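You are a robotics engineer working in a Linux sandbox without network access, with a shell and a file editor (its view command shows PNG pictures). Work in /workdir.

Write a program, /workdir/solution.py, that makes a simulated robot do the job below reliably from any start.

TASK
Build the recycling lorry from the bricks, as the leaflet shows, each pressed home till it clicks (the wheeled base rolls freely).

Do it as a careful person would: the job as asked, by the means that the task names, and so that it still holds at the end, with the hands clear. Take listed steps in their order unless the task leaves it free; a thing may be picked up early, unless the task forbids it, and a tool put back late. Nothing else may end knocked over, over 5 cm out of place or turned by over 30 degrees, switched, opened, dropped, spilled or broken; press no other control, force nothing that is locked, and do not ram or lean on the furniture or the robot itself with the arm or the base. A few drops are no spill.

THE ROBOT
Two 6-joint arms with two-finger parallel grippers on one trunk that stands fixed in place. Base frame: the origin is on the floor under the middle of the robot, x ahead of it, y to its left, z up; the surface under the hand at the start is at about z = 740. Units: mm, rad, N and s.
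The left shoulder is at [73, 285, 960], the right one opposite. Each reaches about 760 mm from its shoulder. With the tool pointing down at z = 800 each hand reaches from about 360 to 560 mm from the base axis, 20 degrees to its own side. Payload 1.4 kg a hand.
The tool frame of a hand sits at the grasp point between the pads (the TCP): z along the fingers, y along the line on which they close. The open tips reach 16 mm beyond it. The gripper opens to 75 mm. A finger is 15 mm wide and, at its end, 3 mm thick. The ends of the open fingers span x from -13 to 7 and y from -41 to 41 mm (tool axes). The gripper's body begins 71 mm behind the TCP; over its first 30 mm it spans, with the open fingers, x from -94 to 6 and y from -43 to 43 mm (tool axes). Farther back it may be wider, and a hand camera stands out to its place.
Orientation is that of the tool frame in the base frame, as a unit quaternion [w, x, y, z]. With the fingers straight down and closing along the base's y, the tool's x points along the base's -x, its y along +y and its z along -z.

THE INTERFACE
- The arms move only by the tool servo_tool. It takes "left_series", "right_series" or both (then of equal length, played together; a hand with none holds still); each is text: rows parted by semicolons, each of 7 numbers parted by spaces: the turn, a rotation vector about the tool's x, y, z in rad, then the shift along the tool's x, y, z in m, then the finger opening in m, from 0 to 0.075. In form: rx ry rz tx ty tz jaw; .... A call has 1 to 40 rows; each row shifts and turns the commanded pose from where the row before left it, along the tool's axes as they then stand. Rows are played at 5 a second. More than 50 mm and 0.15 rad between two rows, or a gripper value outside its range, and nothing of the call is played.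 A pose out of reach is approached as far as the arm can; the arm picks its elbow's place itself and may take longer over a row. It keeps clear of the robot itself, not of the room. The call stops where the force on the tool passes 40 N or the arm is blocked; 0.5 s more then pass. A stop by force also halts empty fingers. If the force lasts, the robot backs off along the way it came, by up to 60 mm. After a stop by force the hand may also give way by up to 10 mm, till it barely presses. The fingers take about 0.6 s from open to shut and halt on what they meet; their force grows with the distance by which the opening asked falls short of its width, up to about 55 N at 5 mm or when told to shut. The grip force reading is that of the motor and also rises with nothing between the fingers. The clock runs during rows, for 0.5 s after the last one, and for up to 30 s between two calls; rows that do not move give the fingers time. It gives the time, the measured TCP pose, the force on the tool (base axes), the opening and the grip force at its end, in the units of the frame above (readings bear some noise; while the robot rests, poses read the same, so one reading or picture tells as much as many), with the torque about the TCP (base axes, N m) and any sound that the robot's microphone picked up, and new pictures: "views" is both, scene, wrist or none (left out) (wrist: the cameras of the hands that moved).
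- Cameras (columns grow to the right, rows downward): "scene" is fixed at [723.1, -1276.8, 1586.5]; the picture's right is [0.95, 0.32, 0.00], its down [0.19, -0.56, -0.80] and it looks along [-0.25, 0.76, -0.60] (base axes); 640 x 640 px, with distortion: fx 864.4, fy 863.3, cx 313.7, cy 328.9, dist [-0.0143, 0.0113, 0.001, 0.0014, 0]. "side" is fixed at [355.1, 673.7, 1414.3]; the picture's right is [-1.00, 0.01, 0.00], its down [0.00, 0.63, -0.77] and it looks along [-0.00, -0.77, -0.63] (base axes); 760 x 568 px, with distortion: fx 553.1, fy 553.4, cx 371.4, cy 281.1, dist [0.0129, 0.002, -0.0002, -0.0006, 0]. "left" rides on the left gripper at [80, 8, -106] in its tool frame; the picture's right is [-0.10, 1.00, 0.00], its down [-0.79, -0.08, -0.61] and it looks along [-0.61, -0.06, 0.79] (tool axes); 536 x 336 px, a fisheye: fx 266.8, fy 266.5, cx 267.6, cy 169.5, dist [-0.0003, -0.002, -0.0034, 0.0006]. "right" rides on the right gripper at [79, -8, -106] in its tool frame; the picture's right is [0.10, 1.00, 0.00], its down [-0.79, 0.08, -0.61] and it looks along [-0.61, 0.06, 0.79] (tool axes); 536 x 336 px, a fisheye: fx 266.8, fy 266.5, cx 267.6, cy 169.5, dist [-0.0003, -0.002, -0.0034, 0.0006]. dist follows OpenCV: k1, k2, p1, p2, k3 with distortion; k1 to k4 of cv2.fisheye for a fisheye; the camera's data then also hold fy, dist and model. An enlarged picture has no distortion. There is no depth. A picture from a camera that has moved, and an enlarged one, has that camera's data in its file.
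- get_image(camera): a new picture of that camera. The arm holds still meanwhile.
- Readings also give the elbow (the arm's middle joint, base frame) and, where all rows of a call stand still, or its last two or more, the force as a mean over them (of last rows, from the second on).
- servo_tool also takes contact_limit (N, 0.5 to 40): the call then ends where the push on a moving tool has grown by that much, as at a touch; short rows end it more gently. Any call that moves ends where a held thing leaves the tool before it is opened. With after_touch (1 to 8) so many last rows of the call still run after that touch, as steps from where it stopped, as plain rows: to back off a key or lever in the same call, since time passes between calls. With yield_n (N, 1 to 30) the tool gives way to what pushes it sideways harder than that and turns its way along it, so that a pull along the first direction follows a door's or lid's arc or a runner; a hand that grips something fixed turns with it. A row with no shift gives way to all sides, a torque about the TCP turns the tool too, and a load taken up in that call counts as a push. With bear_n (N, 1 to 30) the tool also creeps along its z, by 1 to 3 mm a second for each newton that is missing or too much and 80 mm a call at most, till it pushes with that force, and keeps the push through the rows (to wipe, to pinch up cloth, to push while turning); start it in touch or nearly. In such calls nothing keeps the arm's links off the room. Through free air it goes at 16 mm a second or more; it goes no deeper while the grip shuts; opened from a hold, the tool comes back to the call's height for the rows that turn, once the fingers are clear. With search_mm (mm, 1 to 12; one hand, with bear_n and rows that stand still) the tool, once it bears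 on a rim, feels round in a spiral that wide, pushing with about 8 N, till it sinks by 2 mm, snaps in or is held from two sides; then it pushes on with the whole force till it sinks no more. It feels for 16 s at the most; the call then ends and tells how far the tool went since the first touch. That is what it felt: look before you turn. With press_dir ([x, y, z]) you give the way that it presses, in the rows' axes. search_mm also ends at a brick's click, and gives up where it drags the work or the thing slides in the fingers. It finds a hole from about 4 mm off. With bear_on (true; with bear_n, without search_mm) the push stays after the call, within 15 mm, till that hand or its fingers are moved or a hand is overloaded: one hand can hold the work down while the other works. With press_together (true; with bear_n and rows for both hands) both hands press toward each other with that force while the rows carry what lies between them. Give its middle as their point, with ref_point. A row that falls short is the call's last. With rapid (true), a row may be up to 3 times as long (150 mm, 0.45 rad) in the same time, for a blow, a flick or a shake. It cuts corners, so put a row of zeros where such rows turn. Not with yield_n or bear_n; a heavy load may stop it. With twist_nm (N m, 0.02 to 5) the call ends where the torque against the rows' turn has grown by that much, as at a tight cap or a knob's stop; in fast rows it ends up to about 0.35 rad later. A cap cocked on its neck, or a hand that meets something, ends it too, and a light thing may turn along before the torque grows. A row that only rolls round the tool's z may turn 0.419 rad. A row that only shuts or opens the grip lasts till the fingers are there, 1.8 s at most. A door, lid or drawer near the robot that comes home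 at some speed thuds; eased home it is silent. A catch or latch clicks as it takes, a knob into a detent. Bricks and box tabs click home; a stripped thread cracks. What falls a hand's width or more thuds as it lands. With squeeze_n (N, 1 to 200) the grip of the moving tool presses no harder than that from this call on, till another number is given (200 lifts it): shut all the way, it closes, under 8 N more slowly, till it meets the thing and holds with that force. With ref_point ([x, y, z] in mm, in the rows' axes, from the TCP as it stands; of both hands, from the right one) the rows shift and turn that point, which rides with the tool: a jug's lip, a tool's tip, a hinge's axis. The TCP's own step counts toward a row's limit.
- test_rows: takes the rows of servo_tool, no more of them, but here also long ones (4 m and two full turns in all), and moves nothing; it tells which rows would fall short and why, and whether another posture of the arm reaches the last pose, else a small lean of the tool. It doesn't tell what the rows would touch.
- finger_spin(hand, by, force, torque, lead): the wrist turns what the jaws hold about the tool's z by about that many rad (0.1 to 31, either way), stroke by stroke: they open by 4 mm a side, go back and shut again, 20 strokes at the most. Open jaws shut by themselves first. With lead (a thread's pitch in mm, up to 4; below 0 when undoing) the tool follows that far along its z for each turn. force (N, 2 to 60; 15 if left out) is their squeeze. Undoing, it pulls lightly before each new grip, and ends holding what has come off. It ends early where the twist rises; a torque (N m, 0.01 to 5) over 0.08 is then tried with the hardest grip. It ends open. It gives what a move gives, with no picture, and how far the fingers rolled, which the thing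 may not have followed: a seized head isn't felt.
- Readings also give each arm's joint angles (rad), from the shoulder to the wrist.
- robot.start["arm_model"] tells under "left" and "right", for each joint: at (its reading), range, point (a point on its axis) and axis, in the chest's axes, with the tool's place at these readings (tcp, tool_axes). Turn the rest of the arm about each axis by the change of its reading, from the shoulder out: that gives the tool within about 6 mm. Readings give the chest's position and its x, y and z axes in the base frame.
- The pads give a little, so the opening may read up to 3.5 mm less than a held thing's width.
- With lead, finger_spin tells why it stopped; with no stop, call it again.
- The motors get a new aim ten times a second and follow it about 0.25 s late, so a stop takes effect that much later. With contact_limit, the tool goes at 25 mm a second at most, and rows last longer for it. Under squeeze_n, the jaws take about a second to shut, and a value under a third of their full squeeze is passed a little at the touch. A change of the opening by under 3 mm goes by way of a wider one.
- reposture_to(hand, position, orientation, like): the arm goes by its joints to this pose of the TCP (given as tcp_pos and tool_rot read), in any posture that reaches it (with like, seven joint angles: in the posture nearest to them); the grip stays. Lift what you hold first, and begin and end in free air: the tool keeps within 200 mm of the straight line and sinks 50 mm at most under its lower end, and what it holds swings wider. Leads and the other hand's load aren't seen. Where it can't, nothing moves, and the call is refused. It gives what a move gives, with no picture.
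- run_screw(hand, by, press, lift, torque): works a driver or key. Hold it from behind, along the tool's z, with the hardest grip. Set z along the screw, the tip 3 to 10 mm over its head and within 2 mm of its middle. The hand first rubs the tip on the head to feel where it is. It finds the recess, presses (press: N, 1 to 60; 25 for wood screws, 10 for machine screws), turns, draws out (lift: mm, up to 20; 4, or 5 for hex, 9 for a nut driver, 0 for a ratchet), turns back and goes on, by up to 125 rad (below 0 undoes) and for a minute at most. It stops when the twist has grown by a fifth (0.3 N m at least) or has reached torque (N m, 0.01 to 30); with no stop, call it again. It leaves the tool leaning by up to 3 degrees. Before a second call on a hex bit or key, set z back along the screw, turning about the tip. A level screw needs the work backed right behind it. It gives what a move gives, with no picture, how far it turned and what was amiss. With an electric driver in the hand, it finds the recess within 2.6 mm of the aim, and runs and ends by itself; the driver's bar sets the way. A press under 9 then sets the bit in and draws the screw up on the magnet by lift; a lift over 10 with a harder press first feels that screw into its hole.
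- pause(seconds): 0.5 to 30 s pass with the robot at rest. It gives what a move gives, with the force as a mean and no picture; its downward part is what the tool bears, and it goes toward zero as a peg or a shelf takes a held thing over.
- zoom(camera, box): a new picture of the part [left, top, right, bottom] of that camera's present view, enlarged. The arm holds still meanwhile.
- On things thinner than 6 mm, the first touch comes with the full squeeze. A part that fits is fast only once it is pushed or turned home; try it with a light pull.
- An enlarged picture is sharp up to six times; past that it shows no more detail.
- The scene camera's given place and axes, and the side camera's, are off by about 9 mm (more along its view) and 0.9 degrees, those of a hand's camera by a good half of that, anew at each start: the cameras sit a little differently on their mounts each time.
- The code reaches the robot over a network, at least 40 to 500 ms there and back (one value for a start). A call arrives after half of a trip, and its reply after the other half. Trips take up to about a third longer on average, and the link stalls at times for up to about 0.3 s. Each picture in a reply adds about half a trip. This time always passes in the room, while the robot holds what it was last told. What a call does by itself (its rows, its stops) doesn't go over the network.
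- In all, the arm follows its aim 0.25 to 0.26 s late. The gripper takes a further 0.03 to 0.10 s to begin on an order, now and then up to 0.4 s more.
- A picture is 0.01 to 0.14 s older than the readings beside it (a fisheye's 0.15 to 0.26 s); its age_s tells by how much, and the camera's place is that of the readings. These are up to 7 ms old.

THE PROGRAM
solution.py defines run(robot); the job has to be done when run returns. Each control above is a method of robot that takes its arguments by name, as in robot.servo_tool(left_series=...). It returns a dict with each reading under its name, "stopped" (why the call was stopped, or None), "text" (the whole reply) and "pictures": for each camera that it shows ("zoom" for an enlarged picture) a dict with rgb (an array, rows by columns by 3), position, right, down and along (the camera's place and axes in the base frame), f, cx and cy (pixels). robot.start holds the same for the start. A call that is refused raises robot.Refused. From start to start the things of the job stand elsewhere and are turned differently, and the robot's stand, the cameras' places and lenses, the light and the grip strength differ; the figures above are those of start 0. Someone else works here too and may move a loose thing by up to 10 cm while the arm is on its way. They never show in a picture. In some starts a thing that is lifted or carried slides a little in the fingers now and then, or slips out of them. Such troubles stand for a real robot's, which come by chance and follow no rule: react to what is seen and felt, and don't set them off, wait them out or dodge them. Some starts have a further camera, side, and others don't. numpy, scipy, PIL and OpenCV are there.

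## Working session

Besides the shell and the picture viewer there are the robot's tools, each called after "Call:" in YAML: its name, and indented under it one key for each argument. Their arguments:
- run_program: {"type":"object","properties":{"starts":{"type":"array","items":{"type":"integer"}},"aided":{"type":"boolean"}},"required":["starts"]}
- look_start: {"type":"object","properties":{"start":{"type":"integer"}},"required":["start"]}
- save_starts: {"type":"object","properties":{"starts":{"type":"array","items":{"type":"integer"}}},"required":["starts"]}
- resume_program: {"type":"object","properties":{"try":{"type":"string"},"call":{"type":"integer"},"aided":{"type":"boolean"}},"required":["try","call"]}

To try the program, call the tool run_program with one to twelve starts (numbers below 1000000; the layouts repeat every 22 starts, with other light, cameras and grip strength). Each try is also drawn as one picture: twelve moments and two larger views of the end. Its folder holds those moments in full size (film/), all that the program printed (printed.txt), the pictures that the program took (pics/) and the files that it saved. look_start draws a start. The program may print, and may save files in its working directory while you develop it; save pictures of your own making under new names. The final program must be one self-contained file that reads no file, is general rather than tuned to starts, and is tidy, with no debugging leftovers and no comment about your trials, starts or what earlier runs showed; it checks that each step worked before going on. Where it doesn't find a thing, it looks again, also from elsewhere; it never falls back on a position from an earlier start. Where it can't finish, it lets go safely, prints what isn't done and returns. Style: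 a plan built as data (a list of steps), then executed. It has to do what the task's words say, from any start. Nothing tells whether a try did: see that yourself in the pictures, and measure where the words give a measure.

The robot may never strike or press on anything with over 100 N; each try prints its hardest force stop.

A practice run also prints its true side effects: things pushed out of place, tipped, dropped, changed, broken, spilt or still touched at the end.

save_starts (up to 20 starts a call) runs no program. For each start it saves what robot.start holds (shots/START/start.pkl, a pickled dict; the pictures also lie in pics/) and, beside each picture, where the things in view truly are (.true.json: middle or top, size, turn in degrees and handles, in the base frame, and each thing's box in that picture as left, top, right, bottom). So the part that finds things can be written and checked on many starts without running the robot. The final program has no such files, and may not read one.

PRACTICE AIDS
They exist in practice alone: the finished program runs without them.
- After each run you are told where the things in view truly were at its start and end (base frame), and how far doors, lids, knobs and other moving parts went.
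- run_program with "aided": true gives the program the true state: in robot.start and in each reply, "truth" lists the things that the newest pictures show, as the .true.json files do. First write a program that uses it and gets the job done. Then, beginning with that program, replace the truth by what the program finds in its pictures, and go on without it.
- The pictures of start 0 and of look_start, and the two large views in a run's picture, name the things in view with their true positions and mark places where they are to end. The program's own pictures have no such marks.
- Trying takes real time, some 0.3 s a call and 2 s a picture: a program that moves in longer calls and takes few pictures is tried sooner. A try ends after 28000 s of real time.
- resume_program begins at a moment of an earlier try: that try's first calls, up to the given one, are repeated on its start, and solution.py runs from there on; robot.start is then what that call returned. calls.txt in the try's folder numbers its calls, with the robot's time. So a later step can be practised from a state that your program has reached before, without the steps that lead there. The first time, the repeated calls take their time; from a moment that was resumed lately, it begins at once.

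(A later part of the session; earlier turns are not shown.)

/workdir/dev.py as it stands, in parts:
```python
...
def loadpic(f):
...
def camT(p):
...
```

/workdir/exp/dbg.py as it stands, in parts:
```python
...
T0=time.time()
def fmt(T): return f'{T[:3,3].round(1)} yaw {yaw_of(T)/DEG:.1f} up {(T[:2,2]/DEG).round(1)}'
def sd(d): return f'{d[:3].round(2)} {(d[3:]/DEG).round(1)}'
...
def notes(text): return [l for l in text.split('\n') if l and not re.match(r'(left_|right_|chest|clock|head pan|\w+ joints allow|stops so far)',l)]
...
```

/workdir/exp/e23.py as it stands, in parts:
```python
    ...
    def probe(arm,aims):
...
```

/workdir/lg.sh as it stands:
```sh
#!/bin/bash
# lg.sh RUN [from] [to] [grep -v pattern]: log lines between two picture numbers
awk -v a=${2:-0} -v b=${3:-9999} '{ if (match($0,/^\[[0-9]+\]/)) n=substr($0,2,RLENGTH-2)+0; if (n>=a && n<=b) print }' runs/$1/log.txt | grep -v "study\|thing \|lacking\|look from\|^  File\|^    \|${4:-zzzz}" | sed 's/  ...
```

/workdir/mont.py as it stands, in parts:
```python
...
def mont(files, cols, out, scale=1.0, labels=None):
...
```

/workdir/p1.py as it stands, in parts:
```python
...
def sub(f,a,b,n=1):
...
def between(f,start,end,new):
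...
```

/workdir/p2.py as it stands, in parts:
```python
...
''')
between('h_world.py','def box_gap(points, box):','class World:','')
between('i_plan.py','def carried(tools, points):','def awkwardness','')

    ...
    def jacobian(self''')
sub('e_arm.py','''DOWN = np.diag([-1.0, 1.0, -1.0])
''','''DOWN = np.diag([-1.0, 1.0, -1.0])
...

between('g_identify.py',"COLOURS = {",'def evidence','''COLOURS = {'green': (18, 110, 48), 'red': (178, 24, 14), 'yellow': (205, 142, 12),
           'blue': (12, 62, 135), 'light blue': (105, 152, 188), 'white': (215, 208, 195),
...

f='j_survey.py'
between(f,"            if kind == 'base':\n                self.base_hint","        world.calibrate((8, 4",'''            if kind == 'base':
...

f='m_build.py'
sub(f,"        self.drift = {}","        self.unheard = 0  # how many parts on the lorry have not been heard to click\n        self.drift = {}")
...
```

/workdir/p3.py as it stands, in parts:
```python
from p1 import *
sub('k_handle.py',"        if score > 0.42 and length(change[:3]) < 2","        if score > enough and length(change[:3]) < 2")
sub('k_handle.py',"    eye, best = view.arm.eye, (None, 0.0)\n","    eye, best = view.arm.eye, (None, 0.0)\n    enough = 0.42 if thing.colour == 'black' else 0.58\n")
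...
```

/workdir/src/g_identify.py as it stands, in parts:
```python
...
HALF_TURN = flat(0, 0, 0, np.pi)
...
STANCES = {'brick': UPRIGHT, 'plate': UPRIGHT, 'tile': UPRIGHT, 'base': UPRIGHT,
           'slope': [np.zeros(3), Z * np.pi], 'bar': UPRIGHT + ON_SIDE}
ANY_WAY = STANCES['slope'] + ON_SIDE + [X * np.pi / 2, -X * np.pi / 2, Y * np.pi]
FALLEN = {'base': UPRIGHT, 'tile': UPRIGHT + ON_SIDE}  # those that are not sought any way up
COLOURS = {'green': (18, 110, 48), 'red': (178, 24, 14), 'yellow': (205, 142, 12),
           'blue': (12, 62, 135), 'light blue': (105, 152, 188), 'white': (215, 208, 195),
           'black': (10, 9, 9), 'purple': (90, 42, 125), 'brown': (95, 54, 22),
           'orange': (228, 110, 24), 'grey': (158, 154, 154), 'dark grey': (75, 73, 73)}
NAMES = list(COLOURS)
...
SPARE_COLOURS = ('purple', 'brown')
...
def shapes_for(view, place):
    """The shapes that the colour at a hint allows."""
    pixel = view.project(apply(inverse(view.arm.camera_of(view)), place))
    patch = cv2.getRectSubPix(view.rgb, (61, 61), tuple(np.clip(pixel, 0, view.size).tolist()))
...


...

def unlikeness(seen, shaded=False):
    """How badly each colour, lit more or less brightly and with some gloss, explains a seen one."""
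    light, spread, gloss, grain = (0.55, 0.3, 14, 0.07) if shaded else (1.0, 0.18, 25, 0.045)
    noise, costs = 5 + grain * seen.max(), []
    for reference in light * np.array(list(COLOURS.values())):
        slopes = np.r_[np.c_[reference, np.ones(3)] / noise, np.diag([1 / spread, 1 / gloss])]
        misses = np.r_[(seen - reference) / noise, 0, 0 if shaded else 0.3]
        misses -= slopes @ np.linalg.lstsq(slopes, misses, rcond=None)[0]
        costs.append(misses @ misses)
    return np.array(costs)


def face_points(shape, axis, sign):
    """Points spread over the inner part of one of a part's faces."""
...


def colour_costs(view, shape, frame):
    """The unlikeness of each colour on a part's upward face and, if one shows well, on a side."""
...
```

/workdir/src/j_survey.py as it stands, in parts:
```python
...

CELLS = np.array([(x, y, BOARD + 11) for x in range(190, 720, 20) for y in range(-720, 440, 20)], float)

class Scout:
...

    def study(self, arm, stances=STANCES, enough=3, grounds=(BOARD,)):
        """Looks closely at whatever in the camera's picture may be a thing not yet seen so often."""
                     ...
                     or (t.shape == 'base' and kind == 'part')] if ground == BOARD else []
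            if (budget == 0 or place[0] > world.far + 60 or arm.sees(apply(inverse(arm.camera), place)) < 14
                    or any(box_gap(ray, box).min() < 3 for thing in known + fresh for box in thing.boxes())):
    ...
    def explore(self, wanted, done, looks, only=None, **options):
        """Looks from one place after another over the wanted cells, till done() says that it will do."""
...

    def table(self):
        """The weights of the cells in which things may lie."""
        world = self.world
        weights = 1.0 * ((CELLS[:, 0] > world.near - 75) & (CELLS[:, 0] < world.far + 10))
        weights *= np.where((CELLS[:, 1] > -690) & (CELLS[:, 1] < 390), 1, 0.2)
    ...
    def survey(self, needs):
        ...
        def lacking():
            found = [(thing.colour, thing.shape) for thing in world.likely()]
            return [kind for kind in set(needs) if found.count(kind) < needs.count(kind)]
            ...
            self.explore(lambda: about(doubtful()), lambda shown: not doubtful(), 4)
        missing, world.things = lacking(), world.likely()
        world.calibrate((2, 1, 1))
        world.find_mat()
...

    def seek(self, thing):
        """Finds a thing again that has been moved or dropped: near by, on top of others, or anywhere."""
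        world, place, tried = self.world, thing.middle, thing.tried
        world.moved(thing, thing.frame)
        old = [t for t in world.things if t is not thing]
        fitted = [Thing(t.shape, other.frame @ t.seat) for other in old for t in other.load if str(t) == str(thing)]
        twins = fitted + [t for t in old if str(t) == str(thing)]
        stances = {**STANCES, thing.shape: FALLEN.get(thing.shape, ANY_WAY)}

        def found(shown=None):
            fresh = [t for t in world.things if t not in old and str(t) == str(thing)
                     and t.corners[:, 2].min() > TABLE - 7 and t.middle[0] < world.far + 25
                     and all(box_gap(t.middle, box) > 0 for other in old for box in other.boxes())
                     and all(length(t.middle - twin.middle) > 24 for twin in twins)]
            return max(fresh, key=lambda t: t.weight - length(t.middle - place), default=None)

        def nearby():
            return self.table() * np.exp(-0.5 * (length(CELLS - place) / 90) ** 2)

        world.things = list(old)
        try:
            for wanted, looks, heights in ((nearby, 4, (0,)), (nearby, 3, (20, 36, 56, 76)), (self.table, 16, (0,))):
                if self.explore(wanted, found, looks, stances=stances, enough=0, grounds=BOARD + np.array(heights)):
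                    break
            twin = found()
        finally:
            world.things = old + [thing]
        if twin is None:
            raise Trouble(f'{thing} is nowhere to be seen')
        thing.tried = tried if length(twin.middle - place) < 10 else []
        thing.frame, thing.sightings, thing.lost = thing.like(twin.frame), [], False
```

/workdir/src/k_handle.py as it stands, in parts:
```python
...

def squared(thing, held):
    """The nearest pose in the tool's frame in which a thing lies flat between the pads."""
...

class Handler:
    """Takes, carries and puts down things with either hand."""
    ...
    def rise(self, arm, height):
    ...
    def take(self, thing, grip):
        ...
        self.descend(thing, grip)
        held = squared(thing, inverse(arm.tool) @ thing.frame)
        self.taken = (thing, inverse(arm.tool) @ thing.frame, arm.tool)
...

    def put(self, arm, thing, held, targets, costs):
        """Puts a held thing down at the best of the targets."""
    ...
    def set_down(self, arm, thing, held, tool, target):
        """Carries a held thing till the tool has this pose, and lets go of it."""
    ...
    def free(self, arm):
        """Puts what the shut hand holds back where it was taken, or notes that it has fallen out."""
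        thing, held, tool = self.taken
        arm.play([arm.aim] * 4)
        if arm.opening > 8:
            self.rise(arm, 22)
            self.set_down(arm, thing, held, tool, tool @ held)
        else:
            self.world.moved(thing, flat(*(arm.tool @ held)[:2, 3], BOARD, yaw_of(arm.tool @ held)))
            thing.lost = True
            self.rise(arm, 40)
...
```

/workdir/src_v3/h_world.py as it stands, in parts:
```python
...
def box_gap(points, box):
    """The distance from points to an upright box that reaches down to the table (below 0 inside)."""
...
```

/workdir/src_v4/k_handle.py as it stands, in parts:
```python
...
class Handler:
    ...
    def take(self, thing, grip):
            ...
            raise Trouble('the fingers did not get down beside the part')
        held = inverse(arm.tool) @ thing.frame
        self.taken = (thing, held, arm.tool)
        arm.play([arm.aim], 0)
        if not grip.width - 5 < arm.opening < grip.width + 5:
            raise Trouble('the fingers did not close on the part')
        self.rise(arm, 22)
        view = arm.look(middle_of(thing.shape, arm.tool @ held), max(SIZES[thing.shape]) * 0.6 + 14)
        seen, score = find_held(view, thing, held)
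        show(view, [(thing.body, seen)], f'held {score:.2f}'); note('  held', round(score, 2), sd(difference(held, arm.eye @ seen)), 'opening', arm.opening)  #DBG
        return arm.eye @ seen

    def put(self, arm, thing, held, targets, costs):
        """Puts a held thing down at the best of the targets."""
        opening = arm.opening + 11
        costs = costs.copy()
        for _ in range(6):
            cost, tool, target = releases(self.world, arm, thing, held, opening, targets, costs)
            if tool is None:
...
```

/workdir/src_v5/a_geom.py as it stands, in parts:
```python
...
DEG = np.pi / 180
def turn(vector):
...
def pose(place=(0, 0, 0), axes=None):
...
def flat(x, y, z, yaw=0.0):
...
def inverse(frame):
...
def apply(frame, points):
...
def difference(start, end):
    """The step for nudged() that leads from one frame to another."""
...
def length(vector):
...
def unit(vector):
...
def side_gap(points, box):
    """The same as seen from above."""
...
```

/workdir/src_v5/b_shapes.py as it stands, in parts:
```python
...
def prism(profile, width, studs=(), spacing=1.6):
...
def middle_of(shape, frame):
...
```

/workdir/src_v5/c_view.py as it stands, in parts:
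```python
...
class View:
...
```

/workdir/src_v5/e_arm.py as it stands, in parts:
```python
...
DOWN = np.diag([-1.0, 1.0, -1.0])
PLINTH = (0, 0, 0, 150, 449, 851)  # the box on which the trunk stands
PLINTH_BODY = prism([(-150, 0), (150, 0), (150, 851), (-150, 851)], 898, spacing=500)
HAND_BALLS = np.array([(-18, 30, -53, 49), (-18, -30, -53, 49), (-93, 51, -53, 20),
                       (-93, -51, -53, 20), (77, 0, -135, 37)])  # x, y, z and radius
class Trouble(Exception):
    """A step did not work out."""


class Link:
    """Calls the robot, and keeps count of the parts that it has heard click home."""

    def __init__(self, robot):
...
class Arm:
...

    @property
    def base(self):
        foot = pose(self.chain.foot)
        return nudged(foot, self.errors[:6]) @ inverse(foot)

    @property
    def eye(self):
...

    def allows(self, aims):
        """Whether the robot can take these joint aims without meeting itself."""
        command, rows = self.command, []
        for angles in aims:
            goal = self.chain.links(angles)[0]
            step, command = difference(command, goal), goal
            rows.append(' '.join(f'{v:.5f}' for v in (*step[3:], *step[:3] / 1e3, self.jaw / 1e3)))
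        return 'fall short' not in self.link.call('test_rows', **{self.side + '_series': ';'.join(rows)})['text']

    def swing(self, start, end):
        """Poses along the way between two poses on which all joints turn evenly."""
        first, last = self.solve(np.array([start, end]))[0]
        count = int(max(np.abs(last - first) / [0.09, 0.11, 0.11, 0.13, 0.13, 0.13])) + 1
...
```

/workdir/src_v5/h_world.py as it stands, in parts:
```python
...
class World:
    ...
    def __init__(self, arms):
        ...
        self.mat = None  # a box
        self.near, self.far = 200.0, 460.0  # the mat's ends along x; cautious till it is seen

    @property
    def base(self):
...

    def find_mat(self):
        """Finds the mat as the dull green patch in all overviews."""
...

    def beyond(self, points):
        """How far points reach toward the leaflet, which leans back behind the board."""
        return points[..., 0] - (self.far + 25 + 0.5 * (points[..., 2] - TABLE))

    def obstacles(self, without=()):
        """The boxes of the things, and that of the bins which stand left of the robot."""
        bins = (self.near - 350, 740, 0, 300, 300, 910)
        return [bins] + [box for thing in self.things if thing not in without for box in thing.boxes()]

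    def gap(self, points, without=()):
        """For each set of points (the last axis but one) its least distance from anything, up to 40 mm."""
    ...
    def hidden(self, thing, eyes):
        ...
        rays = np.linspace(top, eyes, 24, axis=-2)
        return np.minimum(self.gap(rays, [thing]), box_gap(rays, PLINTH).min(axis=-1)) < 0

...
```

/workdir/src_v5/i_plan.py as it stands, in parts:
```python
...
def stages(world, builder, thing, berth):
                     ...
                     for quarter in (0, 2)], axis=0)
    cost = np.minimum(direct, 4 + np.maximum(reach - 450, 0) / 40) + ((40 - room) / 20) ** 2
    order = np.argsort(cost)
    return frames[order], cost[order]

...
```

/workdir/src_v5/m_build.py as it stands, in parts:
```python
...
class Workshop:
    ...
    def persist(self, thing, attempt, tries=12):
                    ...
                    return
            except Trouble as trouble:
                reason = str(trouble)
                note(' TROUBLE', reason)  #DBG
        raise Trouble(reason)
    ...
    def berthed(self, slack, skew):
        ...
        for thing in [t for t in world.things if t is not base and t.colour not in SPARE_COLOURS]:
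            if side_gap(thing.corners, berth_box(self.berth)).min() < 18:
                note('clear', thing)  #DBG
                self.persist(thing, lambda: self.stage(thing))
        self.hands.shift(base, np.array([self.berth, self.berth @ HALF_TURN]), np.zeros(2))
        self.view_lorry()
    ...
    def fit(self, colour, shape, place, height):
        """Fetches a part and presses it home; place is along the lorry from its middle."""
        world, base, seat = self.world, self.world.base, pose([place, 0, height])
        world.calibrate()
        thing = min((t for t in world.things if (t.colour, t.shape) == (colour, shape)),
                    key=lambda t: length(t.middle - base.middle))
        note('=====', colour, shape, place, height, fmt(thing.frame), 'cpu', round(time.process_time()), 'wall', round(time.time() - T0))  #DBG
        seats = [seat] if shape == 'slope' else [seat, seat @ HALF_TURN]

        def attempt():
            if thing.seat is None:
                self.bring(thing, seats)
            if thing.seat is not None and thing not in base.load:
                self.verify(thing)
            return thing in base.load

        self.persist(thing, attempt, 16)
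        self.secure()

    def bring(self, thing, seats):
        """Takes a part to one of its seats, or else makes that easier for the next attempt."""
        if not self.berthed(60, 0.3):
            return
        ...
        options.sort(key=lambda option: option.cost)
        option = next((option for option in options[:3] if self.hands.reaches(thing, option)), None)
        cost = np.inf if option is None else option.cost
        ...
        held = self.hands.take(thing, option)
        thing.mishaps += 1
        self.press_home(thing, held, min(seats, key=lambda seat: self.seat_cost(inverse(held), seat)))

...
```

```bash
cd /workdir; cut -c1-330 runs/031_start137/log.txt; python - <<'EOF'
import pickle,numpy as np,re,collections
np.set_printoptions(precision=2,suppress=True,linewidth=200)
for s in (137,0):
    o=pickle.load(open(f'runs/031_start{s}/probe.pkl','rb'))
    bad=[x for x in o if 'fall short' in x[5]]
    print(s,len(o),len(bad),collections.Counter(re.sub(r'[-\d.]+','#',x[5])[:160] for x in bad).most_common(4))
    for x in sorted(bad,key=lambda x:x[0][1])[:45]: print(np.round(x[0]),round(x[1]*57.3),round(x[2]*57.3),x[3][1],x[4].round())
EOF
```

```text
[0] [363.2  84.2 770.3] yaw 150.0 up [10.3 -6. ] ['every row is in reach']
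[0]    via ['every row is in reach']
[0] [363.8  83.8 770.3] yaw -30.0 up [-10.3   6. ] ['right hand would fall short: row 1, 2 (row 1: joint 6 at its end (1 is at the shoulder); short by 348.0 mm and 1.693 rad; another posture of the arm reaches the last pose)']
[0]    via ['every row is in reach']
[0] [384.9  28.4 770.3] yaw 104.0 up [  2.9 -11.6] ['right hand would fall short: row 1, 2 (row 1: joint 6 at its end (1 is at the shoulder); short by 20.0 mm and 0.035 rad; no clear posture reaches the last pose from here; it does with the tool turned by [0.14, 0.227, -0.035] rad about the base axes)']
[0]    via ['right hand would fall short: row 18 (row 18: joint 6 at its end (1 is at the shoulder); short by 17.0 mm and 0.017 rad; no clear posture reaches the last pose from here; it does with the tool turned by [0.14, 0.227, -0.035] rad about the base axes)']
[0] end cpu 3 wall 157 rss 94
137 330 16 [('right hand would fall short: row #, # (row #: joint # at its end (# is at the shoulder); short by # mm and # rad; another posture of the arm reaches the last po', 15), ('right hand would fall short: row # (row #: the arm would meet the other arm; short by # mm and # rad; another posture of the arm reaches the last pose)', 1)]
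[455. -51. 746.] 149 -1 [ 0.66  0.9   1.42  0.82  1.59 -1.93] [176. 176.]
[304. -44. 750.] 154 8 [ 0.86  0.58  1.97  0.63  1.43 -1.83] [41. 35.]
[302. -20. 755.] 152 -10 [ 1.07  0.63  1.93  0.57  1.74 -1.59] [14. 14.]
[369.   6. 752.] 144 -6 [ 0.93  0.83  1.54  0.76  1.68 -1.59] [86. 86.]
[383.  15. 751.] 151 0 [ 0.88  0.86  1.47  0.81  1.58 -1.76] [105. 104.]
[444.  27. 754.] 155 -8 [ 0.84  1.    1.22  0.88  1.71 -1.87] [157. 157.]
[278.  28. 743.] 160 27 [ 0.89  0.8   1.62  0.88  1.13 -1.93] [52. 39.]
[335.  31. 753.] 146 -1 [ 1.    0.82  1.54  0.78  1.59 -1.54] [56. 55.]
[412.  31. 743.] 150 22 [ 0.71  1.12  0.98  1.17  1.22 -1.93] [164. 161.]
[261.  40. 752.] 154 37 [ 0.86  0.82  1.6   0.91  0.95 -1.88] [61. 38.]
[342.  62. 746.] 153 9 [ 0.94  0.93  1.34  0.9   1.41 -1.73] [78. 75.]
[324.  63. 752.] 173 -9 [ 1.1   0.8   1.64  0.65  1.73 -1.92] [42. 42.]
[315.  64. 751.] 162 5 [ 1.02  0.85  1.47  0.84  1.48 -1.81] [49. 45.]
[318. 146. 746.] 148 2 [ 1.13  1.23  0.76  1.15  1.54 -1.46] [42. 41.]
[282. 170. 746.] 140 33 [ 1.01  1.14  0.96  0.95  1.   -1.4 ] [64. 47.]
[293. 218. 745.] 50 26 [1.17 1.13 0.99 0.58 1.7  0.27] [34. 20.]
0 330 23 [('right hand would fall short: row #, # (row #: joint # at its end (# is at the shoulder); short by # mm and # rad; another posture of the arm reaches the last po', 19), ('right hand would fall short: row # (row #: the arm would meet the other arm; short by # mm and # rad; another posture of the arm reaches the last pose)', 2), ("right hand would fall short: row #, # (row #: the arm would meet the robot's body; short by # mm and # rad; another posture of the arm reaches the last pose)", 1), ("right hand would fall short: row # (row #: the arm would meet the robot's body; short by # mm and # rad; another posture of the arm reaches the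 last pose)", 1)]
[ 277. -140.  744.] 147 10 [ 0.69  0.37  2.36  0.47  1.4  -1.89] [18. 10.]
[ 322. -129.  756.] 151 4 [ 0.68  0.43  2.2   0.54  1.5  -1.96] [53. 49.]
[334. -85. 749.] 154 2 [ 0.78  0.54  2.06  0.54  1.55 -1.91] [59. 57.]
[348. -47. 755.] 146 23 [ 0.65  0.72  1.7   0.86  1.19 -1.93] [109.  99.]
[352. -26. 753.] 142 11 [ 0.78  0.72  1.7   0.75  1.38 -1.7 ] [92. 87.]
[406.  -1. 746.] 140 7 [ 0.76  0.92  1.36  0.88  1.45 -1.69] [138. 137.]
[360.  13. 755.] 150 -5 [ 0.95  0.81  1.58  0.75  1.66 -1.66] [76. 76.]
[237.  21. 752.] 154 32 [ 0.91  0.69  1.81  0.77  1.02 -1.8 ] [41.  7.]
[317.  23. 754.] 156 8 [ 0.95  0.75  1.64  0.78  1.44 -1.78] [55. 48.]
[241.  49. 745.] 108 25 [ 1.03  0.6   1.98  0.27  1.25 -0.81] [18.  4.]
[334.  76. 755.] 150 3 [ 1.02  0.94  1.29  0.91  1.52 -1.6 ] [62. 58.]
[335.  77. 753.] 155 25 [ 0.87  1.03  1.13  1.11  1.15 -1.86] [102.  91.]
[312.  78. 745.] 140 37 [ 0.82  0.94  1.37  0.86  0.93 -1.63] [94. 82.]
[364.  85. 756.] 162 13 [ 0.91  1.07  1.01  1.13  1.36 -1.92] [110. 104.]
[398.  87. 749.] 164 -2 [ 0.95  1.08  1.06  0.99  1.61 -1.92] [120. 119.]
[280. 101. 746.] 179 -5 [ 1.19  0.85  1.53  0.73  1.65 -1.93] [8. 8.]
[245. 102. 745.] 101 -6 [ 1.22  1.17  0.92  1.15  1.63 -0.54] [6. 6.]
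[332. 110. 748.] 151 9 [ 1.02  1.07  1.06  1.02  1.42 -1.62] [67. 63.]
[268. 110. 753.] 168 29 [ 1.01  1.06  1.08  1.19  1.1  -1.97] [59. 39.]
[257. 117. 747.] 149 28 [ 1.04  0.94  1.33  0.87  1.09 -1.57] [39. 16.]
[302. 148. 748.] 174 11 [ 1.09  1.18  0.84  1.2   1.38 -1.95] [53. 47.]
[299. 197. 746.] 62 18 [1.12 1.21 0.79 0.82 1.58 0.03] [73. 58.]
[274. 205. 750.] 53 19 [1.18 1.19 0.83 0.81 1.65 0.23] [45. 19.]
```

```bash
cd /workdir; grep "study" runs/030_start152/log.txt | grep "brown\|black" | sed 's/  */ /g' | cut -c1-150; grep "thing \|Stopped" runs/030_start152/log.txt runs/030_start152/printed.txt | cut -c1-160 | head -5; python - <<'EOF'
from mont import *
mont([f'runs/030_start152/pics/{n}_zoom.png' for n in ('032','051','134','272','377','492')],3,'v/a.png',0.5)
EOF
```

```text
[0] study 1.1 brick brown 0.92 167 1.0 True [ 388.3 -293.2 743.3] yaw 0.3 up [ 1.8 -2.4] [0.82 1.4 ]
[0] study 0.48 brick brown 0.85 159 1.0 True [371.8 79.8 758.7] yaw 37.2 up [ 2.3 -2.1] [14.37 0.88]
[0] study 0.87 brick brown 0.84 161 1.0 True [375. 70.7 751.2] yaw 37.5 up [ 0.8 -0.5] [13.74 1.32]
[0] study 1.04 brick brown 0.84 162 1.0 True [ 397.1 -302.7 753. ] yaw 1.1 up [ 0.3 -0.1] [0.37 1.52]
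[0] study 0.59 brick brown 0.79 101 0.5 False [375.6 66.2 750.4] yaw 38.2 up [ 0.2 -0.2] [15.42 1.61]
[0] study 0.78 brick brown 0.79 146 1.0 True [376.5 67.9 751. ] yaw 37.9 up [0.4 0.2] [7.57 2.03]
[0] study 0.62 brick brown 0.93 186 1.0 True [ 401.6 -303.9 748.2] yaw 1.6 up [ 0.3 -0.4] [0.79 0.82]
[0] study 0.83 brick brown 0.74 133 1.0 False [372.2 65.1 755. ] yaw 38.0 up [ 0.2 -0.5] [10.16 3.22]
[0] study 0.83 brick brown 0.79 147 1.0 True [365.9 70.2 750.8] yaw 38.4 up [ 0.2 -0.7] [7.97 2.59]
[0] study 0.85 brick brown 0.83 161 1.0 True [367.8 71.6 750.1] yaw 38.5 up [-0.1 0.4] [7.75 4.11]
[0] study 0.67 brick brown 0.91 180 1.0 True [ 396.7 -300.7 749.2] yaw 2.1 up [-0.3 -0. ] [0.58 0.94]
[0] study 0.82 brick brown 0.79 147 1.0 True [365.5 71. 751.6] yaw 38.7 up [ 0.3 -0.6] [8.06 2.14]
[0] study 0.66 brick brown 0.92 182 1.0 True [ 397.1 -301.8 749.6] yaw 2.1 up [-0.4 0. ] [0.81 0.88]
[0] study 0.72 brick brown 0.92 182 1.0 True [ 394.8 -302.1 750.3] yaw 2.0 up [-0.4 0. ] [0.84 0.95]
runs/030_start152/printed.txt:Stopped: not found: black brick.
```

View /workdir/v/a.png

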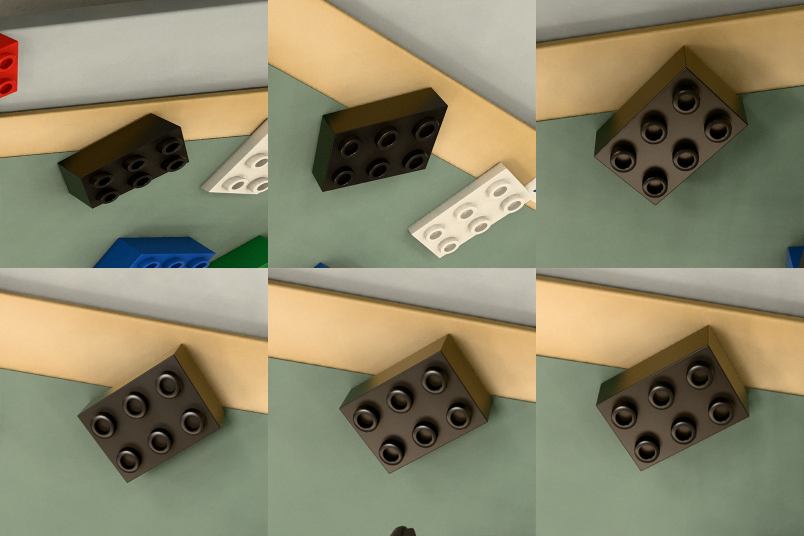

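```bash
cd /workdir; cat > t58.py <<'EOF'
from dev import *
for n in ('032','051','134','272','377','492'):
    p=loadpic(f'runs/030_start152/pics/{n}_zoom.png'); T=camT(p); v=View(p); v.arm=type("A",(),{"camera_of":lambda s,v:T})()
    S,sc=v.find(SHAPES['brick'],[inverse(T)@flat(368,71,750,38*DEG)],35,tries=5)
    up, eye = (T @ S)[2, :3], unit(inverse(S)[:3, 3]); side=(abs(eye)*(np.arange(3)!=2)).argmax()
    c=colour_costs(v,'brick',S)
    print(n,round(sc,2),[v.colour(apply(S,face_points('brick',*f))) for f in ((2,1),(side,eye[side]))],'black',c[:,6],'brown',c[:,8],'purple',c[:,7])
EOF
python t58.py; grep -h "study.* black 0.[789]" runs/030_*/log.txt | grep True | sed 's/.*\] \[//; s/\]//' | awk '{print $1, $2}' | sort -n | awk '{a[NR]=$0} END {for(i=1;i<=NR;i+=int(NR/14)) printf "%s | ", a[i]; print a[NR]}'; grep -h "thing black\|thing brown" runs/030_*/log.txt | awk '{print $3,$5,$NF}' | tr '\n' ';'
```

```text
032 0.85 [array([29., 25., 15.]), array([44., 31.,  5.])] black [ 2.39 13.88] brown [14.37  0.88] purple [29.6  24.41]
051 0.84 [array([29., 23., 14.]), array([61., 45., 12.])] black [ 2.57 19.39] brown [13.74  1.32] purple [29.41 28.55]
134 0.78 [array([71., 58., 44.]), array([72., 54., 18.])] black [ 7.6  22.64] brown [7.27 2.03] purple [30.51 30.16]
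272 0.45 [array([62., 53., 43.]), array([83., 62., 22.])] black [ 4.66 26.91] brown [10.27  3.2 ] purple [27.33 32.82]
377 0.58 [array([76., 63., 50.]), array([75., 56., 18.])] black [ 7.67 24.24] brown [7.61 2.39] purple [29.3  31.58]
492 0.83 [array([71., 60., 45.]), array([91., 69., 30.])] black [ 7.4  28.53] brown [7.75 4.11] purple [30.68 31.95]
0.01 11.07 | 0.23 1.99 | 0.35 8.4 | 0.68  | 1.33 0.76 | 1.66 0.67 | 1.98 1.24 | 3.19 1.6 | 3.91 1.12 | 4.58 1.55 | 4.97 1.15 | 5.71 1.15 | 5.85 1.12 | 6.22 1.15 | 6.58 0.86 | 7.21 1.4 | 7.51 3.11
brown 5 [12.9];black 4 [13.7];black 5 [18.2];brown 4 [12.6];brown 6 [18.2];black 6 [3.8];black 3 [12.4];brown 2 [5.1];black 5 [13.7];brown 4 [12.7];black 4 [5.2];brown 3 [8.9];black 6 [16.1];brown 5 [14.5];black 2 [3.9];brown 2 [4.8];brown 4 [11.9];black 4 [13.6];brown 5 [12.8];black 5 [4.7];brown 6 [19.7];black 6 [11.4];
```

```bash
cd /workdir; cat > q1.py <<'EOF'
from p1 import *
f='g_identify.py'
between(f,"def unlikeness(","def face_points(",'''def unlikeness(seen, shaded=False):
    """How badly each colour explains a seen one, lit more or less brightly, with gloss and mirrored wood."""
    light, spreads, grain = (0.55, (0.3, 14, 35), 0.07) if shaded else (1.0, (0.18, 25, 8), 0.045)
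    noise, costs = 5 + grain * seen.max(), []
    for reference in light * np.array(list(COLOURS.values())):
        slopes = np.r_[np.c_[reference, np.ones(3), [1, 0.75, 0.2]] / noise, np.diag(1 / np.array(spreads))]
        misses = np.r_[(seen - reference) / noise, 0, 0 if shaded else 0.3, 0]
        misses -= slopes @ np.linalg.lstsq(slopes, misses, rcond=None)[0]
        costs.append(misses @ misses)
    return np.array(costs)


''')
# ---- arm
f='e_arm.py'
between(f,"PLINTH = (","HAND_BALLS",'''PLINTH = (0, 0, 0, 150, 449, 851)  # the box on which the trunk stands, as the arms keep clear of it
PLINTH_SCREEN = (0, 0, 0, 168, 449, 868)  # and as it may stand in a camera's way
PLINTH_BODY = prism([(-168, 0), (168, 0), (168, 868), (-168, 868)], 898, spacing=500)
''')
sub(f,'''    """A step did not work out."""
''','''    """A step did not work out."""


class Missing(Trouble):
    """A thing has been sought everywhere in vain."""
''')
between(f,"    def allows(self, aims):","    def swing(",'''    def allows(self, aims):
        """Whether the robot can take these joint aims without meeting itself; the way there is not judged."""
        command, rows = self.command, []
        for angles in (*np.linspace(self.aim, aims[0], 4)[1:-1], *aims):
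            goal = self.chain.links(angles)[0]
            step, command = difference(command, goal), goal
            rows.append(' '.join(f'{v:.5f}' for v in (*step[3:], *step[:3] / 1e3, self.jaw / 1e3)))
        text = self.link.call('test_rows', **{self.side + '_series': ';'.join(rows)})['text']
        if 'fall short' in text: note('  refused', ' '.join(notes(text))[:150])  #DBG
        return not re.search(r'fall short: [^(]*[3-9]', text)

''')
# ---- world
f='h_world.py'
sub(f,"box_gap(rays, PLINTH).min(axis=-1)","box_gap(rays, PLINTH_SCREEN).min(axis=-1)")
between(f,"    def beyond(self, points):","    def obstacles(",'''    def beyond(self, points):
        """How far points reach toward the leaflet, which leans back behind the board; not where a thing lies."""
        foot = self.far + 25
        for thing in self.things:
            if thing.frame[0, 3] > self.far - 10 and thing.corners[:, 2].min() < TABLE + 5:
                niche = thing.corners[:, 0].max() + 12 - 2 * np.maximum(abs(points[..., 1] - thing.middle[1]) - 45, 0)
                foot = np.maximum(foot, niche)
        return points[..., 0] - foot - 0.5 * (points[..., 2] - TABLE)

''')
sub(f,'''    def find_mat(self):''','''    def sort_out(self, stock):
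        """Where a kind is there too often, the least certain of them is of its next best kind, if that is short."""
        things = self.likely()
        for thing in sorted(things, key=lambda t: -t.misfits.min() / max(len(t.sightings), 1)):
            found, other = [t.kind for t in things], (NAMES[thing.misfits.argsort()[1]], thing.shape)
            if found.count(thing.kind) > stock.count(thing.kind) and found.count(other) < stock.count(other):
                thing.misfits[thing.misfits.argmin()] = np.inf

    def find_mat(self):''')
sub(f,'''    @property
    def doubtful(self):''','''    @property
    def kind(self):
        return self.colour, self.shape

    @property
    def doubtful(self):''')
# ---- plan
f='i_plan.py'
sub(f,'''    cost = np.minimum(direct, 4 + np.maximum(reach - 450, 0) / 40) + ((40 - room) / 20) ** 2
''','''    cost = np.minimum(direct, 4 + np.maximum(reach - 450, 0) / 40) + ((40 - room) / 20) ** 2
    cost += 3 * (length(frames[:, :3, 3] - thing.middle) < 45) * (abs(frames[:, :3, 0] @ thing.frame[:3, 0]) > 0.9)
''')
# ---- survey
f='j_survey.py'
sub(f,"""    def study(self, arm, stances=STANCES, enough=3, grounds=(BOARD,)):""","""    def study(self, arm, stances=STANCES, enough=3, grounds=(BOARD,), behind=60):""")
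sub(f,"place[0] > world.far + 60 or","place[0] > world.far + behind or")
sub(f,"""    def table(self):
        \"\"\"The weights of the cells in which things may lie.\"\"\"""","""    def table(self, behind=10):
        \"\"\"The weights of the cells in which things may lie, up to so far behind the board.\"\"\"""")
sub(f,"(CELLS[:, 0] < world.far + 10))","(CELLS[:, 0] < world.far + behind))")
sub(f,"found = [(thing.colour, thing.shape) for thing in world.likely()]","found = [thing.kind for thing in world.likely()]")
sub(f,"""        missing, world.things = lacking(), world.likely()
""","""        world.sort_out(needs + [(colour, 'brick') for colour in SPARE_COLOURS])
        missing, world.things = lacking(), world.likely()
""")
between(f,"    def seek(self, thing):",None,'''    def seek(self, thing):
        """Finds a thing again that has been moved or dropped: near by, on top of others, or anywhere."""
        world, place, tried = self.world, thing.middle, thing.tried
        world.moved(thing, thing.frame)
        old = [t for t in world.things if t is not thing]
        fitted = [Thing(t.shape, other.frame @ t.seat) for other in old for t in other.load if t.kind == thing.kind]
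        twins = fitted + [t for t in old if t.kind == thing.kind]
        stances = {**STANCES, thing.shape: FALLEN.get(thing.shape, ANY_WAY)}

        def plausible(t):
            """What seems to lie behind the board may be a picture in the leaflet."""
            low = t.corners[:, 2].min() - TABLE
            shoved = low < 7 and abs(t.frame[2, :3]).max() > 0.99 and length(t.middle - place) < 140
            return (low > -7 and (t.middle[0] < world.far + 25 or shoved)
                    and all(box_gap(t.middle, box) > 0 for other in old for box in other.boxes())
                    and all(length(t.middle - twin.middle) > 24 for twin in twins))

        def found(shown=None):
            fresh = [t for t in world.things if t not in old and t.kind == thing.kind and plausible(t)]
            return max(fresh, key=lambda t: t.weight - length(t.middle - place), default=None)

        def nearby():
            return self.table(110) * np.exp(-0.5 * (length(CELLS - place) / 90) ** 2)

        world.things, searches = list(old), ((nearby, 5, (0,)), (nearby, 3, (20, 36, 56, 76)), (self.table, 16, (0,)))
        try:
            for wanted, looks, heights in searches * 2:
                if self.explore(wanted, found, looks, stances=stances, enough=0,
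                                grounds=BOARD + np.array(heights), behind=140):
                    break
            twin = found()
        finally:
            world.things = old + [thing]
        if twin is None:
            raise Missing(f'{thing} is nowhere to be seen')
        thing.tried = tried if length(twin.middle - place) < 10 else []
        thing.frame, thing.sightings, thing.lost = thing.like(twin.frame), [], False
''')
sub(f,"for x in range(190, 720, 20)","for x in range(190, 760, 20)")
# ---- handle
f='k_handle.py'
between(f,"def squared(","class Handler:",'''def squared(thing, held, share=1.0):
    """A pose in the tool's frame moved midway between the pads, and by this share turned flat against them."""
    axis = held[:3, abs(held[1, :3]).argmax()]
    axes = turn(share * np.cross(axis * np.sign(axis[1]), Y)) @ held[:3, :3]
    return pose(middle_of(thing.shape, held) * [1, 0, 1], axes) @ pose(-Z * SIZES[thing.shape][2] / 2)


def find_held(view, thing, held, settled=True):
    """A held thing's pose in the camera's frame.

    It may have slid or swung between the fingers; if it was gripped askew, it may have stayed so."""
    tool, body, closing = inverse(view.arm.eye), thing.body, abs(held[1, :3]) > 0.7
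    best = view.fit(body, tool @ held, 0.4, (tool @ held, [0.2] * 3 + [0.3 * DEG] * 3)) if settled else (None, 0.0)
    best = (*best, best[1] + 0.07)
    shares = (1, 0.5, 0) if abs(held[1, :3]).max() < np.cos(5 * DEG) else (1,)
    for angles, search, handicap in (((0,), 4, 0.0), ((0, -7, 7), 8, 0.04), (range(-42, 43, 6), 18, 0.1)):
        for share in shares:
            start, give = squared(thing, held, share), 1 if share == 1 else 6
            pads = (tool @ start, np.r_[np.where(closing, 0.3 * give, 10), np.where(closing, 1, 0.5 * DEG * give)])
            guesses = [tool @ pose(TIP, turn(Y * angle * DEG)) @ pose(-TIP) @ start for angle in angles]
            seen, score = view.find(body, guesses, search, 1.2 + 0.8 * (search > 4), pads, 1 + search // 4)
            if abs(difference(pads[0], seen)[:3] @ closing) < 3 + give:
                best = max(best, (seen, score, score - handicap - 0.03 * (share < 1)), key=lambda fit: fit[2])
        if best[1] > (0.42 if thing.colour == 'black' else 0.6):
            break
    if best[2] < 0.42:
        show(view, [(thing.body, seen)], f'not held {score:.2f}')  #DBG
        raise Trouble(f'{thing} is not in the hand as it should be')
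    return best[:2]


''')
between(f,"        held = squared(thing, inverse(arm.tool) @ thing.frame)","    def put(",'''        held = inverse(arm.tool) @ thing.frame
        self.taken = (thing, held, arm.tool)
        arm.play([arm.aim], 0)
        if abs(arm.opening - grip.width) > 5:
            raise Trouble('the fingers did not close on the part')
        self.rise(arm, 25)
        view = arm.look(middle_of(thing.shape, arm.tool @ held), max(SIZES[thing.shape]) * 0.6 + 14)
        try:
            seen, score = find_held(view, thing, held, False)
        except Trouble:
            if len(thing.tried) < 3 or abs(arm.opening - grip.width) > 5:
                raise
            return squared(thing, held, 0.5)
        show(view, [(thing.body, seen)], f'held {score:.2f}'); note('  held', round(score, 2), sd(difference(held, arm.eye @ seen)), 'opening', arm.opening)  #DBG
        return arm.eye @ seen

''')
sub(f,"""        thing, held, tool = self.taken
        arm.play([arm.aim] * 4)
        if arm.opening > 8:
            self.rise(arm, 22)
            self.set_down(arm, thing, held, tool, tool @ held)
""","""        thing, held, tool = self.taken
        arm.play([arm.aim] * 4)
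        if arm.opening > 8:
            tried = thing.tried
            self.rise(arm, 22)
            self.set_down(arm, thing, held, tool, tool @ held)
            thing.tried = tried
""")
# ---- build
f='m_build.py'
sub(f,"""            except Trouble as trouble:
                reason = str(trouble)
""","""            except Missing:
                raise
            except Trouble as trouble:
                reason = str(trouble)
""")
between(f,"        world, base, seat = self.world, self.world.base, pose([place","    def bring(",'''        world, base, seat = self.world, self.world.base, pose([place, 0, height])
        seats = [seat] if shape == 'slope' else [seat, seat @ HALF_TURN]

        def attempt():
            if thing.seat is None:
                self.bring(thing, seats)
            if thing.seat is not None and thing not in base.load:
                self.verify(thing)
            return thing in base.load

        world.calibrate()
        things = [t for t in world.things if t.kind == (colour, shape)]
        for thing in sorted(things, key=lambda t: (t.lost, length(t.middle - base.middle))):
            note('=====', colour, shape, place, height, fmt(thing.frame), 'cpu', round(time.process_time()), 'wall', round(time.time() - T0))  #DBG
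            with contextlib.suppress(Missing):
                self.persist(thing, attempt, 16)
                return self.secure()
        raise Missing(f'the {"lorry" if base.lost else f"{colour} {shape}"} is nowhere to be seen')

''')
sub(f,"        thing.mishaps += 1\n","        thing.tried, thing.mishaps = [], thing.mishaps + 1\n")
sub(f,"for option in options[:3] if","for option in options[:6] if")
EOF
python q1.py; ./build.sh; python t58.py
```

```text
2374 solution.py
032 0.85 [array([29., 25., 15.]), array([44., 31.,  5.])] black [1.53 1.72] brown [12.73  0.86] purple [27.09 10.04]
051 0.84 [array([29., 23., 14.]), array([61., 45., 12.])] black [1.65 2.48] brown [12.08  0.77] purple [26.71  9.96]
134 0.78 [array([71., 58., 44.]), array([72., 54., 18.])] black [5.77 3.11] brown [6.63 0.87] purple [26.66  9.65]
272 0.45 [array([62., 53., 43.]), array([83., 62., 22.])] black [3.54 4.04] brown [9.26 1.12] purple [24.37  9.86]
377 0.58 [array([76., 63., 50.]), array([75., 56., 18.])] black [6.   3.41] brown [6.99 0.94] purple [25.67  9.96]
492 0.83 [array([71., 60., 45.]), array([91., 69., 30.])] black [5.62 4.74] brown [7.12 1.58] purple [26.94  9.01]
```

```bash
cd /workdir; cat > q1.py <<'EOF'
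from p1 import *
f='h_world.py'
between(f,"    def beyond(self, points):","    def obstacles(",'''    def beyond(self, points):
        """How far points reach toward the leaflet, which leans back behind the board."""
        foot = self.far + 25
        for x, y in self.niches:
            foot = np.maximum(foot, x - 2 * np.maximum(abs(points[..., 1] - y) - 45, 0))
        return points[..., 0] - foot - 0.5 * (points[..., 2] - TABLE)

''')
sub(f,"""cautious till it is seen
""","""cautious till it is seen
        self.niches = []  # x and y up to which the table behind the board is free, as a thing lay there
""")
sub('j_survey.py',"""        thing.tried = tried if length""","""        world.niches.append((twin.corners[:, 0].max() + 14, twin.middle[1]))
        thing.tried = tried if length""")
sub('m_build.py',"""            if side_gap(thing.corners, berth_box(self.berth)).min() < 18:
                note('clear', thing)  #DBG
                self.persist(thing, lambda: self.stage(thing))
""","""            if side_gap(thing.corners, berth_box(self.berth)).min() < 18 and not thing.lost:
                note('clear', thing)  #DBG
                with contextlib.suppress(Missing):
                    self.persist(thing, lambda: self.stage(thing))
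""")
EOF
python q1.py; ./build.sh; cat > t59.py <<'EOF'
from t49 import *
def note(*a): pass
w=world_of('030_start144'); W=w.world; print(w.arm.side,W.far)
t=[t for t in W.things if t.kind==('blue','brick')][0]
for x,y in ((664,51),(640,-100),(670,-250),(690,200)):
  for yaw in (0,50,100,140):
    t.frame=flat(x,y,740,yaw*DEG); W.niches=[(t.corners[:,0].max()+14,y)]
    r=plan(w,t)
    if not r: print(x,y,yaw,'NONE'); continue
    o=r[0]; print(x,y,yaw,o.arm.side,'grip',round(o.cost,1),'put',round(r[1],1),'w',o.width,o.opening,'lean/roll',(np.arcsin([o.tool[2,0],o.tool[2,1]])/DEG).round(), 'max x',apply(t.frame@o.tool,hand_points(o.opening))[:,0].max().round())
EOF
python t59.py; W=170 ./lg.sh 030_start147 0 60 'trim\|cmp\|peck\|slots' | head -30
```

```text
2375 solution.py
right 582.5
[0]  shift with left 2.6 2.7 width 48.0 64.0 tool z [ 0.71  0.   -0.71]
664 51 0 left grip 2.6 put 0.0 w 48.0 64.0 lean/roll [-45.   0.] max x 682.0
[0]  shift with left 1.6 1.8 width 32.0 48.0 tool z [-0.   -0.71 -0.71]
664 51 50 left grip 1.6 put 0.0 w 32.0 48.0 lean/roll [-45.   0.] max x 711.0
[0]  shift with left 4.5 4.8 width 32.0 48.0 tool z [-0.12 -0.71 -0.7 ]
664 51 100 left grip 4.5 put 0.0 w 32.0 48.0 lean/roll [-44. -10.] max x 700.0
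[0]  shift with left 1.7 1.8 width 48.0 64.0 tool z [-0.71  0.   -0.71]
664 51 140 left grip 1.7 put 0.0 w 48.0 64.0 lean/roll [-45.   0.] max x 711.0
[0]  shift with right 1.0 1.2 width 48.0 64.0 tool z [ 0.57  0.   -0.82]
640 -100 0 right grip 1.0 put 0.0 w 48.0 64.0 lean/roll [-35.   0.] max x 684.0
[0]  shift with right 1.4 1.9 width 48.0 64.0 tool z [ 0.71  0.   -0.71]
640 -100 50 right grip 1.4 put 0.0 w 48.0 64.0 lean/roll [-45.   0.] max x 694.0
[0]  shift with right 0.7 1.0 width 32.0 48.0 tool z [-0.   -0.57 -0.82]
640 -100 100 right grip 0.7 put 0.0 w 32.0 48.0 lean/roll [-35.   0.] max x 691.0
[0]  shift with right 1.4 1.5 width 32.0 48.0 tool z [-0.   -0.71 -0.71]
640 -100 140 right grip 1.4 put 0.0 w 32.0 48.0 lean/roll [-45.   0.] max x 694.0
[0]  shift with right 0.6 1.1 width 48.0 64.0 tool z [ 0.57  0.   -0.82]
670 -250 0 right grip 0.6 put 0.0 w 48.0 64.0 lean/roll [-35.   0.] max x 714.0
[0]  shift with right 1.4 1.6 width 32.0 48.0 tool z [-0.   -0.71 -0.71]
670 -250 50 right grip 1.4 put 0.0 w 32.0 48.0 lean/roll [-45.   0.] max x 717.0
[0]  shift with right 0.6 1.1 width 32.0 48.0 tool z [-0.   -0.57 -0.82]
670 -250 100 right grip 0.6 put 0.0 w 32.0 48.0 lean/roll [-35.   0.] max x 721.0
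[0]  shift with right 1.6 1.8 width 48.0 64.0 tool z [-0.71  0.   -0.71]
670 -250 140 right grip 1.6 put 0.0 w 48.0 64.0 lean/roll [-45.   0.] max x 712.0
[0]  shift with left 2.2 2.5 width 48.0 64.0 tool z [ 0.71  0.   -0.71]
690 200 0 left grip 2.2 put 0.0 w 48.0 64.0 lean/roll [-45.   0.] max x 708.0
[0]  shift with left 1.6 1.8 width 32.0 48.0 tool z [-0.   -0.71 -0.71]
690 200 50 left grip 1.6 put 0.0 w 32.0 48.0 lean/roll [-45.   0.] max x 737.0
[0]  shift with left 1.0 1.3 width 32.0 48.0 tool z [-0.   -0.71 -0.71]
690 200 100 left grip 1.0 put 0.0 w 32.0 48.0 lean/roll [-45.   0.] max x 723.0
[0]  shift with left 1.9 2.0 width 48.0 64.0 tool z [-0.71  0.   -0.71]
690 200 140 left grip 1.9 put 0.0 w 48.0 64.0 lean/roll [-45.   0.] max x 737.0
[0] sight left 3 [-4.53 -0.85 -0.16]
[0] sight right 3 [4.85 -3.79 1.45]
[1] sight 14 0.8 [0.79 -4.5 3.26] [-0.4 0. 0.3]
[1] berth [451.5 -240. 749.] yaw 90.0 up [0. 0.] base [587.1 -109.8 750.2] yaw 90.4 up [-0.2 -0.1]
[1] clear the blue brick
[1] shift with right 0.0 0.5 width 32.0 48.0 tool z [-0. -0.21 -0.98]
[2] sight 14 0.87 [0.71 -3.58 -1.85] [-0.1 0.1 0.]
[3] watch 0.73 [1.05 -1.52 0.87] [0. 0. -0.1]
[3] at grip [-0.37 -0.14 1.75] force [-1.2 -0.7 0.5]
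[4] held 0.64 [0.08 0.01 0.28] [-0.1 0.1 -0.2] opening 30.8
[4] put 0.2 [469.5 -402. 749.] yaw 90.0 up [0. 0.]
[4] clear the yellow brick
[4] shift with right 0.0 0.4 width 48.0 64.0 tool z [0.21 -0. -0.98]
[5] sight 14 0.84 [2.17 -1.16 -3.03] [0.8 -0.8 0.1]
[6] watch 0.77 [-1.56 -1.56 0.92] [-0.1 0.1 -0.3]
[6] at grip [-0.72 1.28 -0.03] force [-0.6 0.2 -0.7]
[7] held 0.71 [0.08 0.24 0.02] [0.1 -0. -0.3] opening 46.7
[7] put 0.2 [523.5 -474. 749.] yaw -30.0 up [0. 0.]
[7] clear the red brick
[7] shift with right 0.0 0.6 width 32.0 48.0 tool z [0. 0.21 -0.98]
[8] sight 14 0.85 [1.05 1.44 -2.5] [0.4 0.9 0.2]
[9] watch 0.76 [1.27 -1. 0.37] [0.1 -0.1 -0.3]
[9] at grip [-1.97 0.5 -0.82] force [-3.7 -0.3 -0.3]
[10] held 0.68 [0.04 -0.15 0.08] [0.5 -0.2 0.3] opening 30.8
[10] put 0.6 [397.5 12. 749.] yaw -60.0 up [0. 0.]
[10] clear the grey tile
[10] shift with right 0.0 0.5 width 32.0 48.0 tool z [0. -0.21 -0.98]
[11] sight 14 0.73 [-0.74 -1.38 -0.91] [0.3 0.1 0.1]
[12] watch 0.71 [-0.07 -1.75 1.02] [-0. -0. -0.1]
[12] at grip [-2.49 0.18 1.69] force [-0.8 0.2 4.]
```

```bash
cd /workdir; W=150 ./lg.sh 030_start147 13 40 'trim\|cmp\|peck\|slots' | head -48; ls runs/030_start147/dbg | wc -l
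```

```text
[13] held 0.75 [0.03 0.19 0.63] [-0.6 0.1 0.2] opening 30.4
[13] put 0.4 [559.5 -294. 749.] yaw 30.0 up [0. 0.]
[13] shift with right 2.0 2.2 width 48.0 64.0 tool z [0.57 -0.11 -0.81]
[14] sight 14 0.6 [2.2 3.65 0.89] [0.7 -0.1 0.2]
[15] sight 30 0.6 [2.13 3.6 0.95] [0.7 -0.1 0.2]
[16] watch 0.56 [-2.16 -1.02 -2.35] [0. -0. -0.2]
[16] at grip [-0.76 2.58 1.69] force [-1.1 -0.2 0.4]
[17] watch 0.53 [0.66 -1. 1.65] [-0.2 -0.1 -0.1]
[17] at grip [0.8 -1.56 -0.78] force [0.6 0.7 -0.3]
[18] TROUBLE the dark grey base is not in the hand as it should be
[18] shift with right 2.0 2.3 width 48.0 64.0 tool z [0.57 -0.11 -0.81]
[19] sight 14 0.59 [2.36 1.94 -1.72] [0.3 0.2 0.2]
[20] sight 30 0.59 [2.33 2.09 -1.86] [0.3 0.2 0.2]
[21] watch 0.53 [-1.99 -2.5 2.54] [-0.5 -0. -0.2]
[21] at grip [-0.89 2.05 3.53] force [-2.2 -1.1 1.]
[22] watch 0.54 [1.14 1.41 -1.06] [0.3 -0.2 0.3]
[22] at grip [2.02 -0.67 1.42] force [-10.7 -2. 0.6]
[23] TROUBLE the dark grey base is not in the hand as it should be
[23] shift with right 2.0 2.2 width 48.0 64.0 tool z [0.57 -0.11 -0.81]
[24] sight 14 0.58 [0.79 -0.05 -1.29] [0.2 0.1 -0.1]
[25] sight 30 0.58 [0.85 -0.15 -1.38] [0.1 0.1 -0.2]
[26] watch 0.52 [-1.03 -1.34 0.06] [-0.2 -0. 0.]
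[26] at grip [-0.73 -0.65 -4.1] force [0. -0.1 -1.1]
[27] watch 0.54 [-1.13 -0.96 0.82] [-0. -0.1 0.2]
[27] at grip [-1.37 1.52 -0.17] force [-0.6 1. 0.8]
[28] TROUBLE the dark grey base is not in the hand as it should be
[28] shift with right 2.1 2.5 width 48.0 64.0 tool z [0.57 -0.11 -0.81]
[29] sight 14 0.59 [-0.47 2.61 -0.89] [0.2 0.1 -0.1]
[30] sight 30 0.59 [-0.4 2.69 -1.06] [0.2 0.1 -0.1]
[31] watch 0.54 [1.15 -0.71 2.56] [-0.4 -0. 0.]
[31] at grip [1.24 -0.65 2.49] force [1.3 0.1 0.4]
[32] watch 0.51 [-0.92 0.93 -2.64] [0.4 -0.2 0.1]
[32] at grip [-3.36 -0.77 -6.35] force [-2.4 -0.3 -1.3]
[33] watch 0.54 [-0.08 -0.16 -0.98] [0.2 -0.2 0.1]
[33] at grip [1.79 1.51 3.68] force [-0.8 -0.1 1.]
[34] watch 0.54 [-0.84 0.13 0.62] [0. -0. -0.2]
[34] at grip [0.11 1.31 1.44] force [-4.4 0.3 -0.1]
[35] TROUBLE the dark grey base is not in the hand as it should be
[35] shift with right 2.0 2.2 width 48.0 64.0 tool z [0.57 -0.11 -0.81]
[36] sight 14 0.59 [0.05 2.08 -2.27] [0.2 0.3 0.3]
[37] sight 30 0.58 [0. 2.2 -2.35] [0.2 0.3 0.4]
[38] watch 0.53 [0.57 -2.47 1.93] [-0.5 -0. -0.1]
[38] at grip [-1.32 0.23 -0.64] force [2.6 0.4 -0.4]
[39] TROUBLE the dark grey base is not in the hand as it should be
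[39] shift with right 2.0 2.4 width 48.0 64.0 tool z [0.57 -0.11 -0.81]
[40] sight 14 0.6 [-0.08 5.64 -1.72] [0.7 0. 0.4]
68
```

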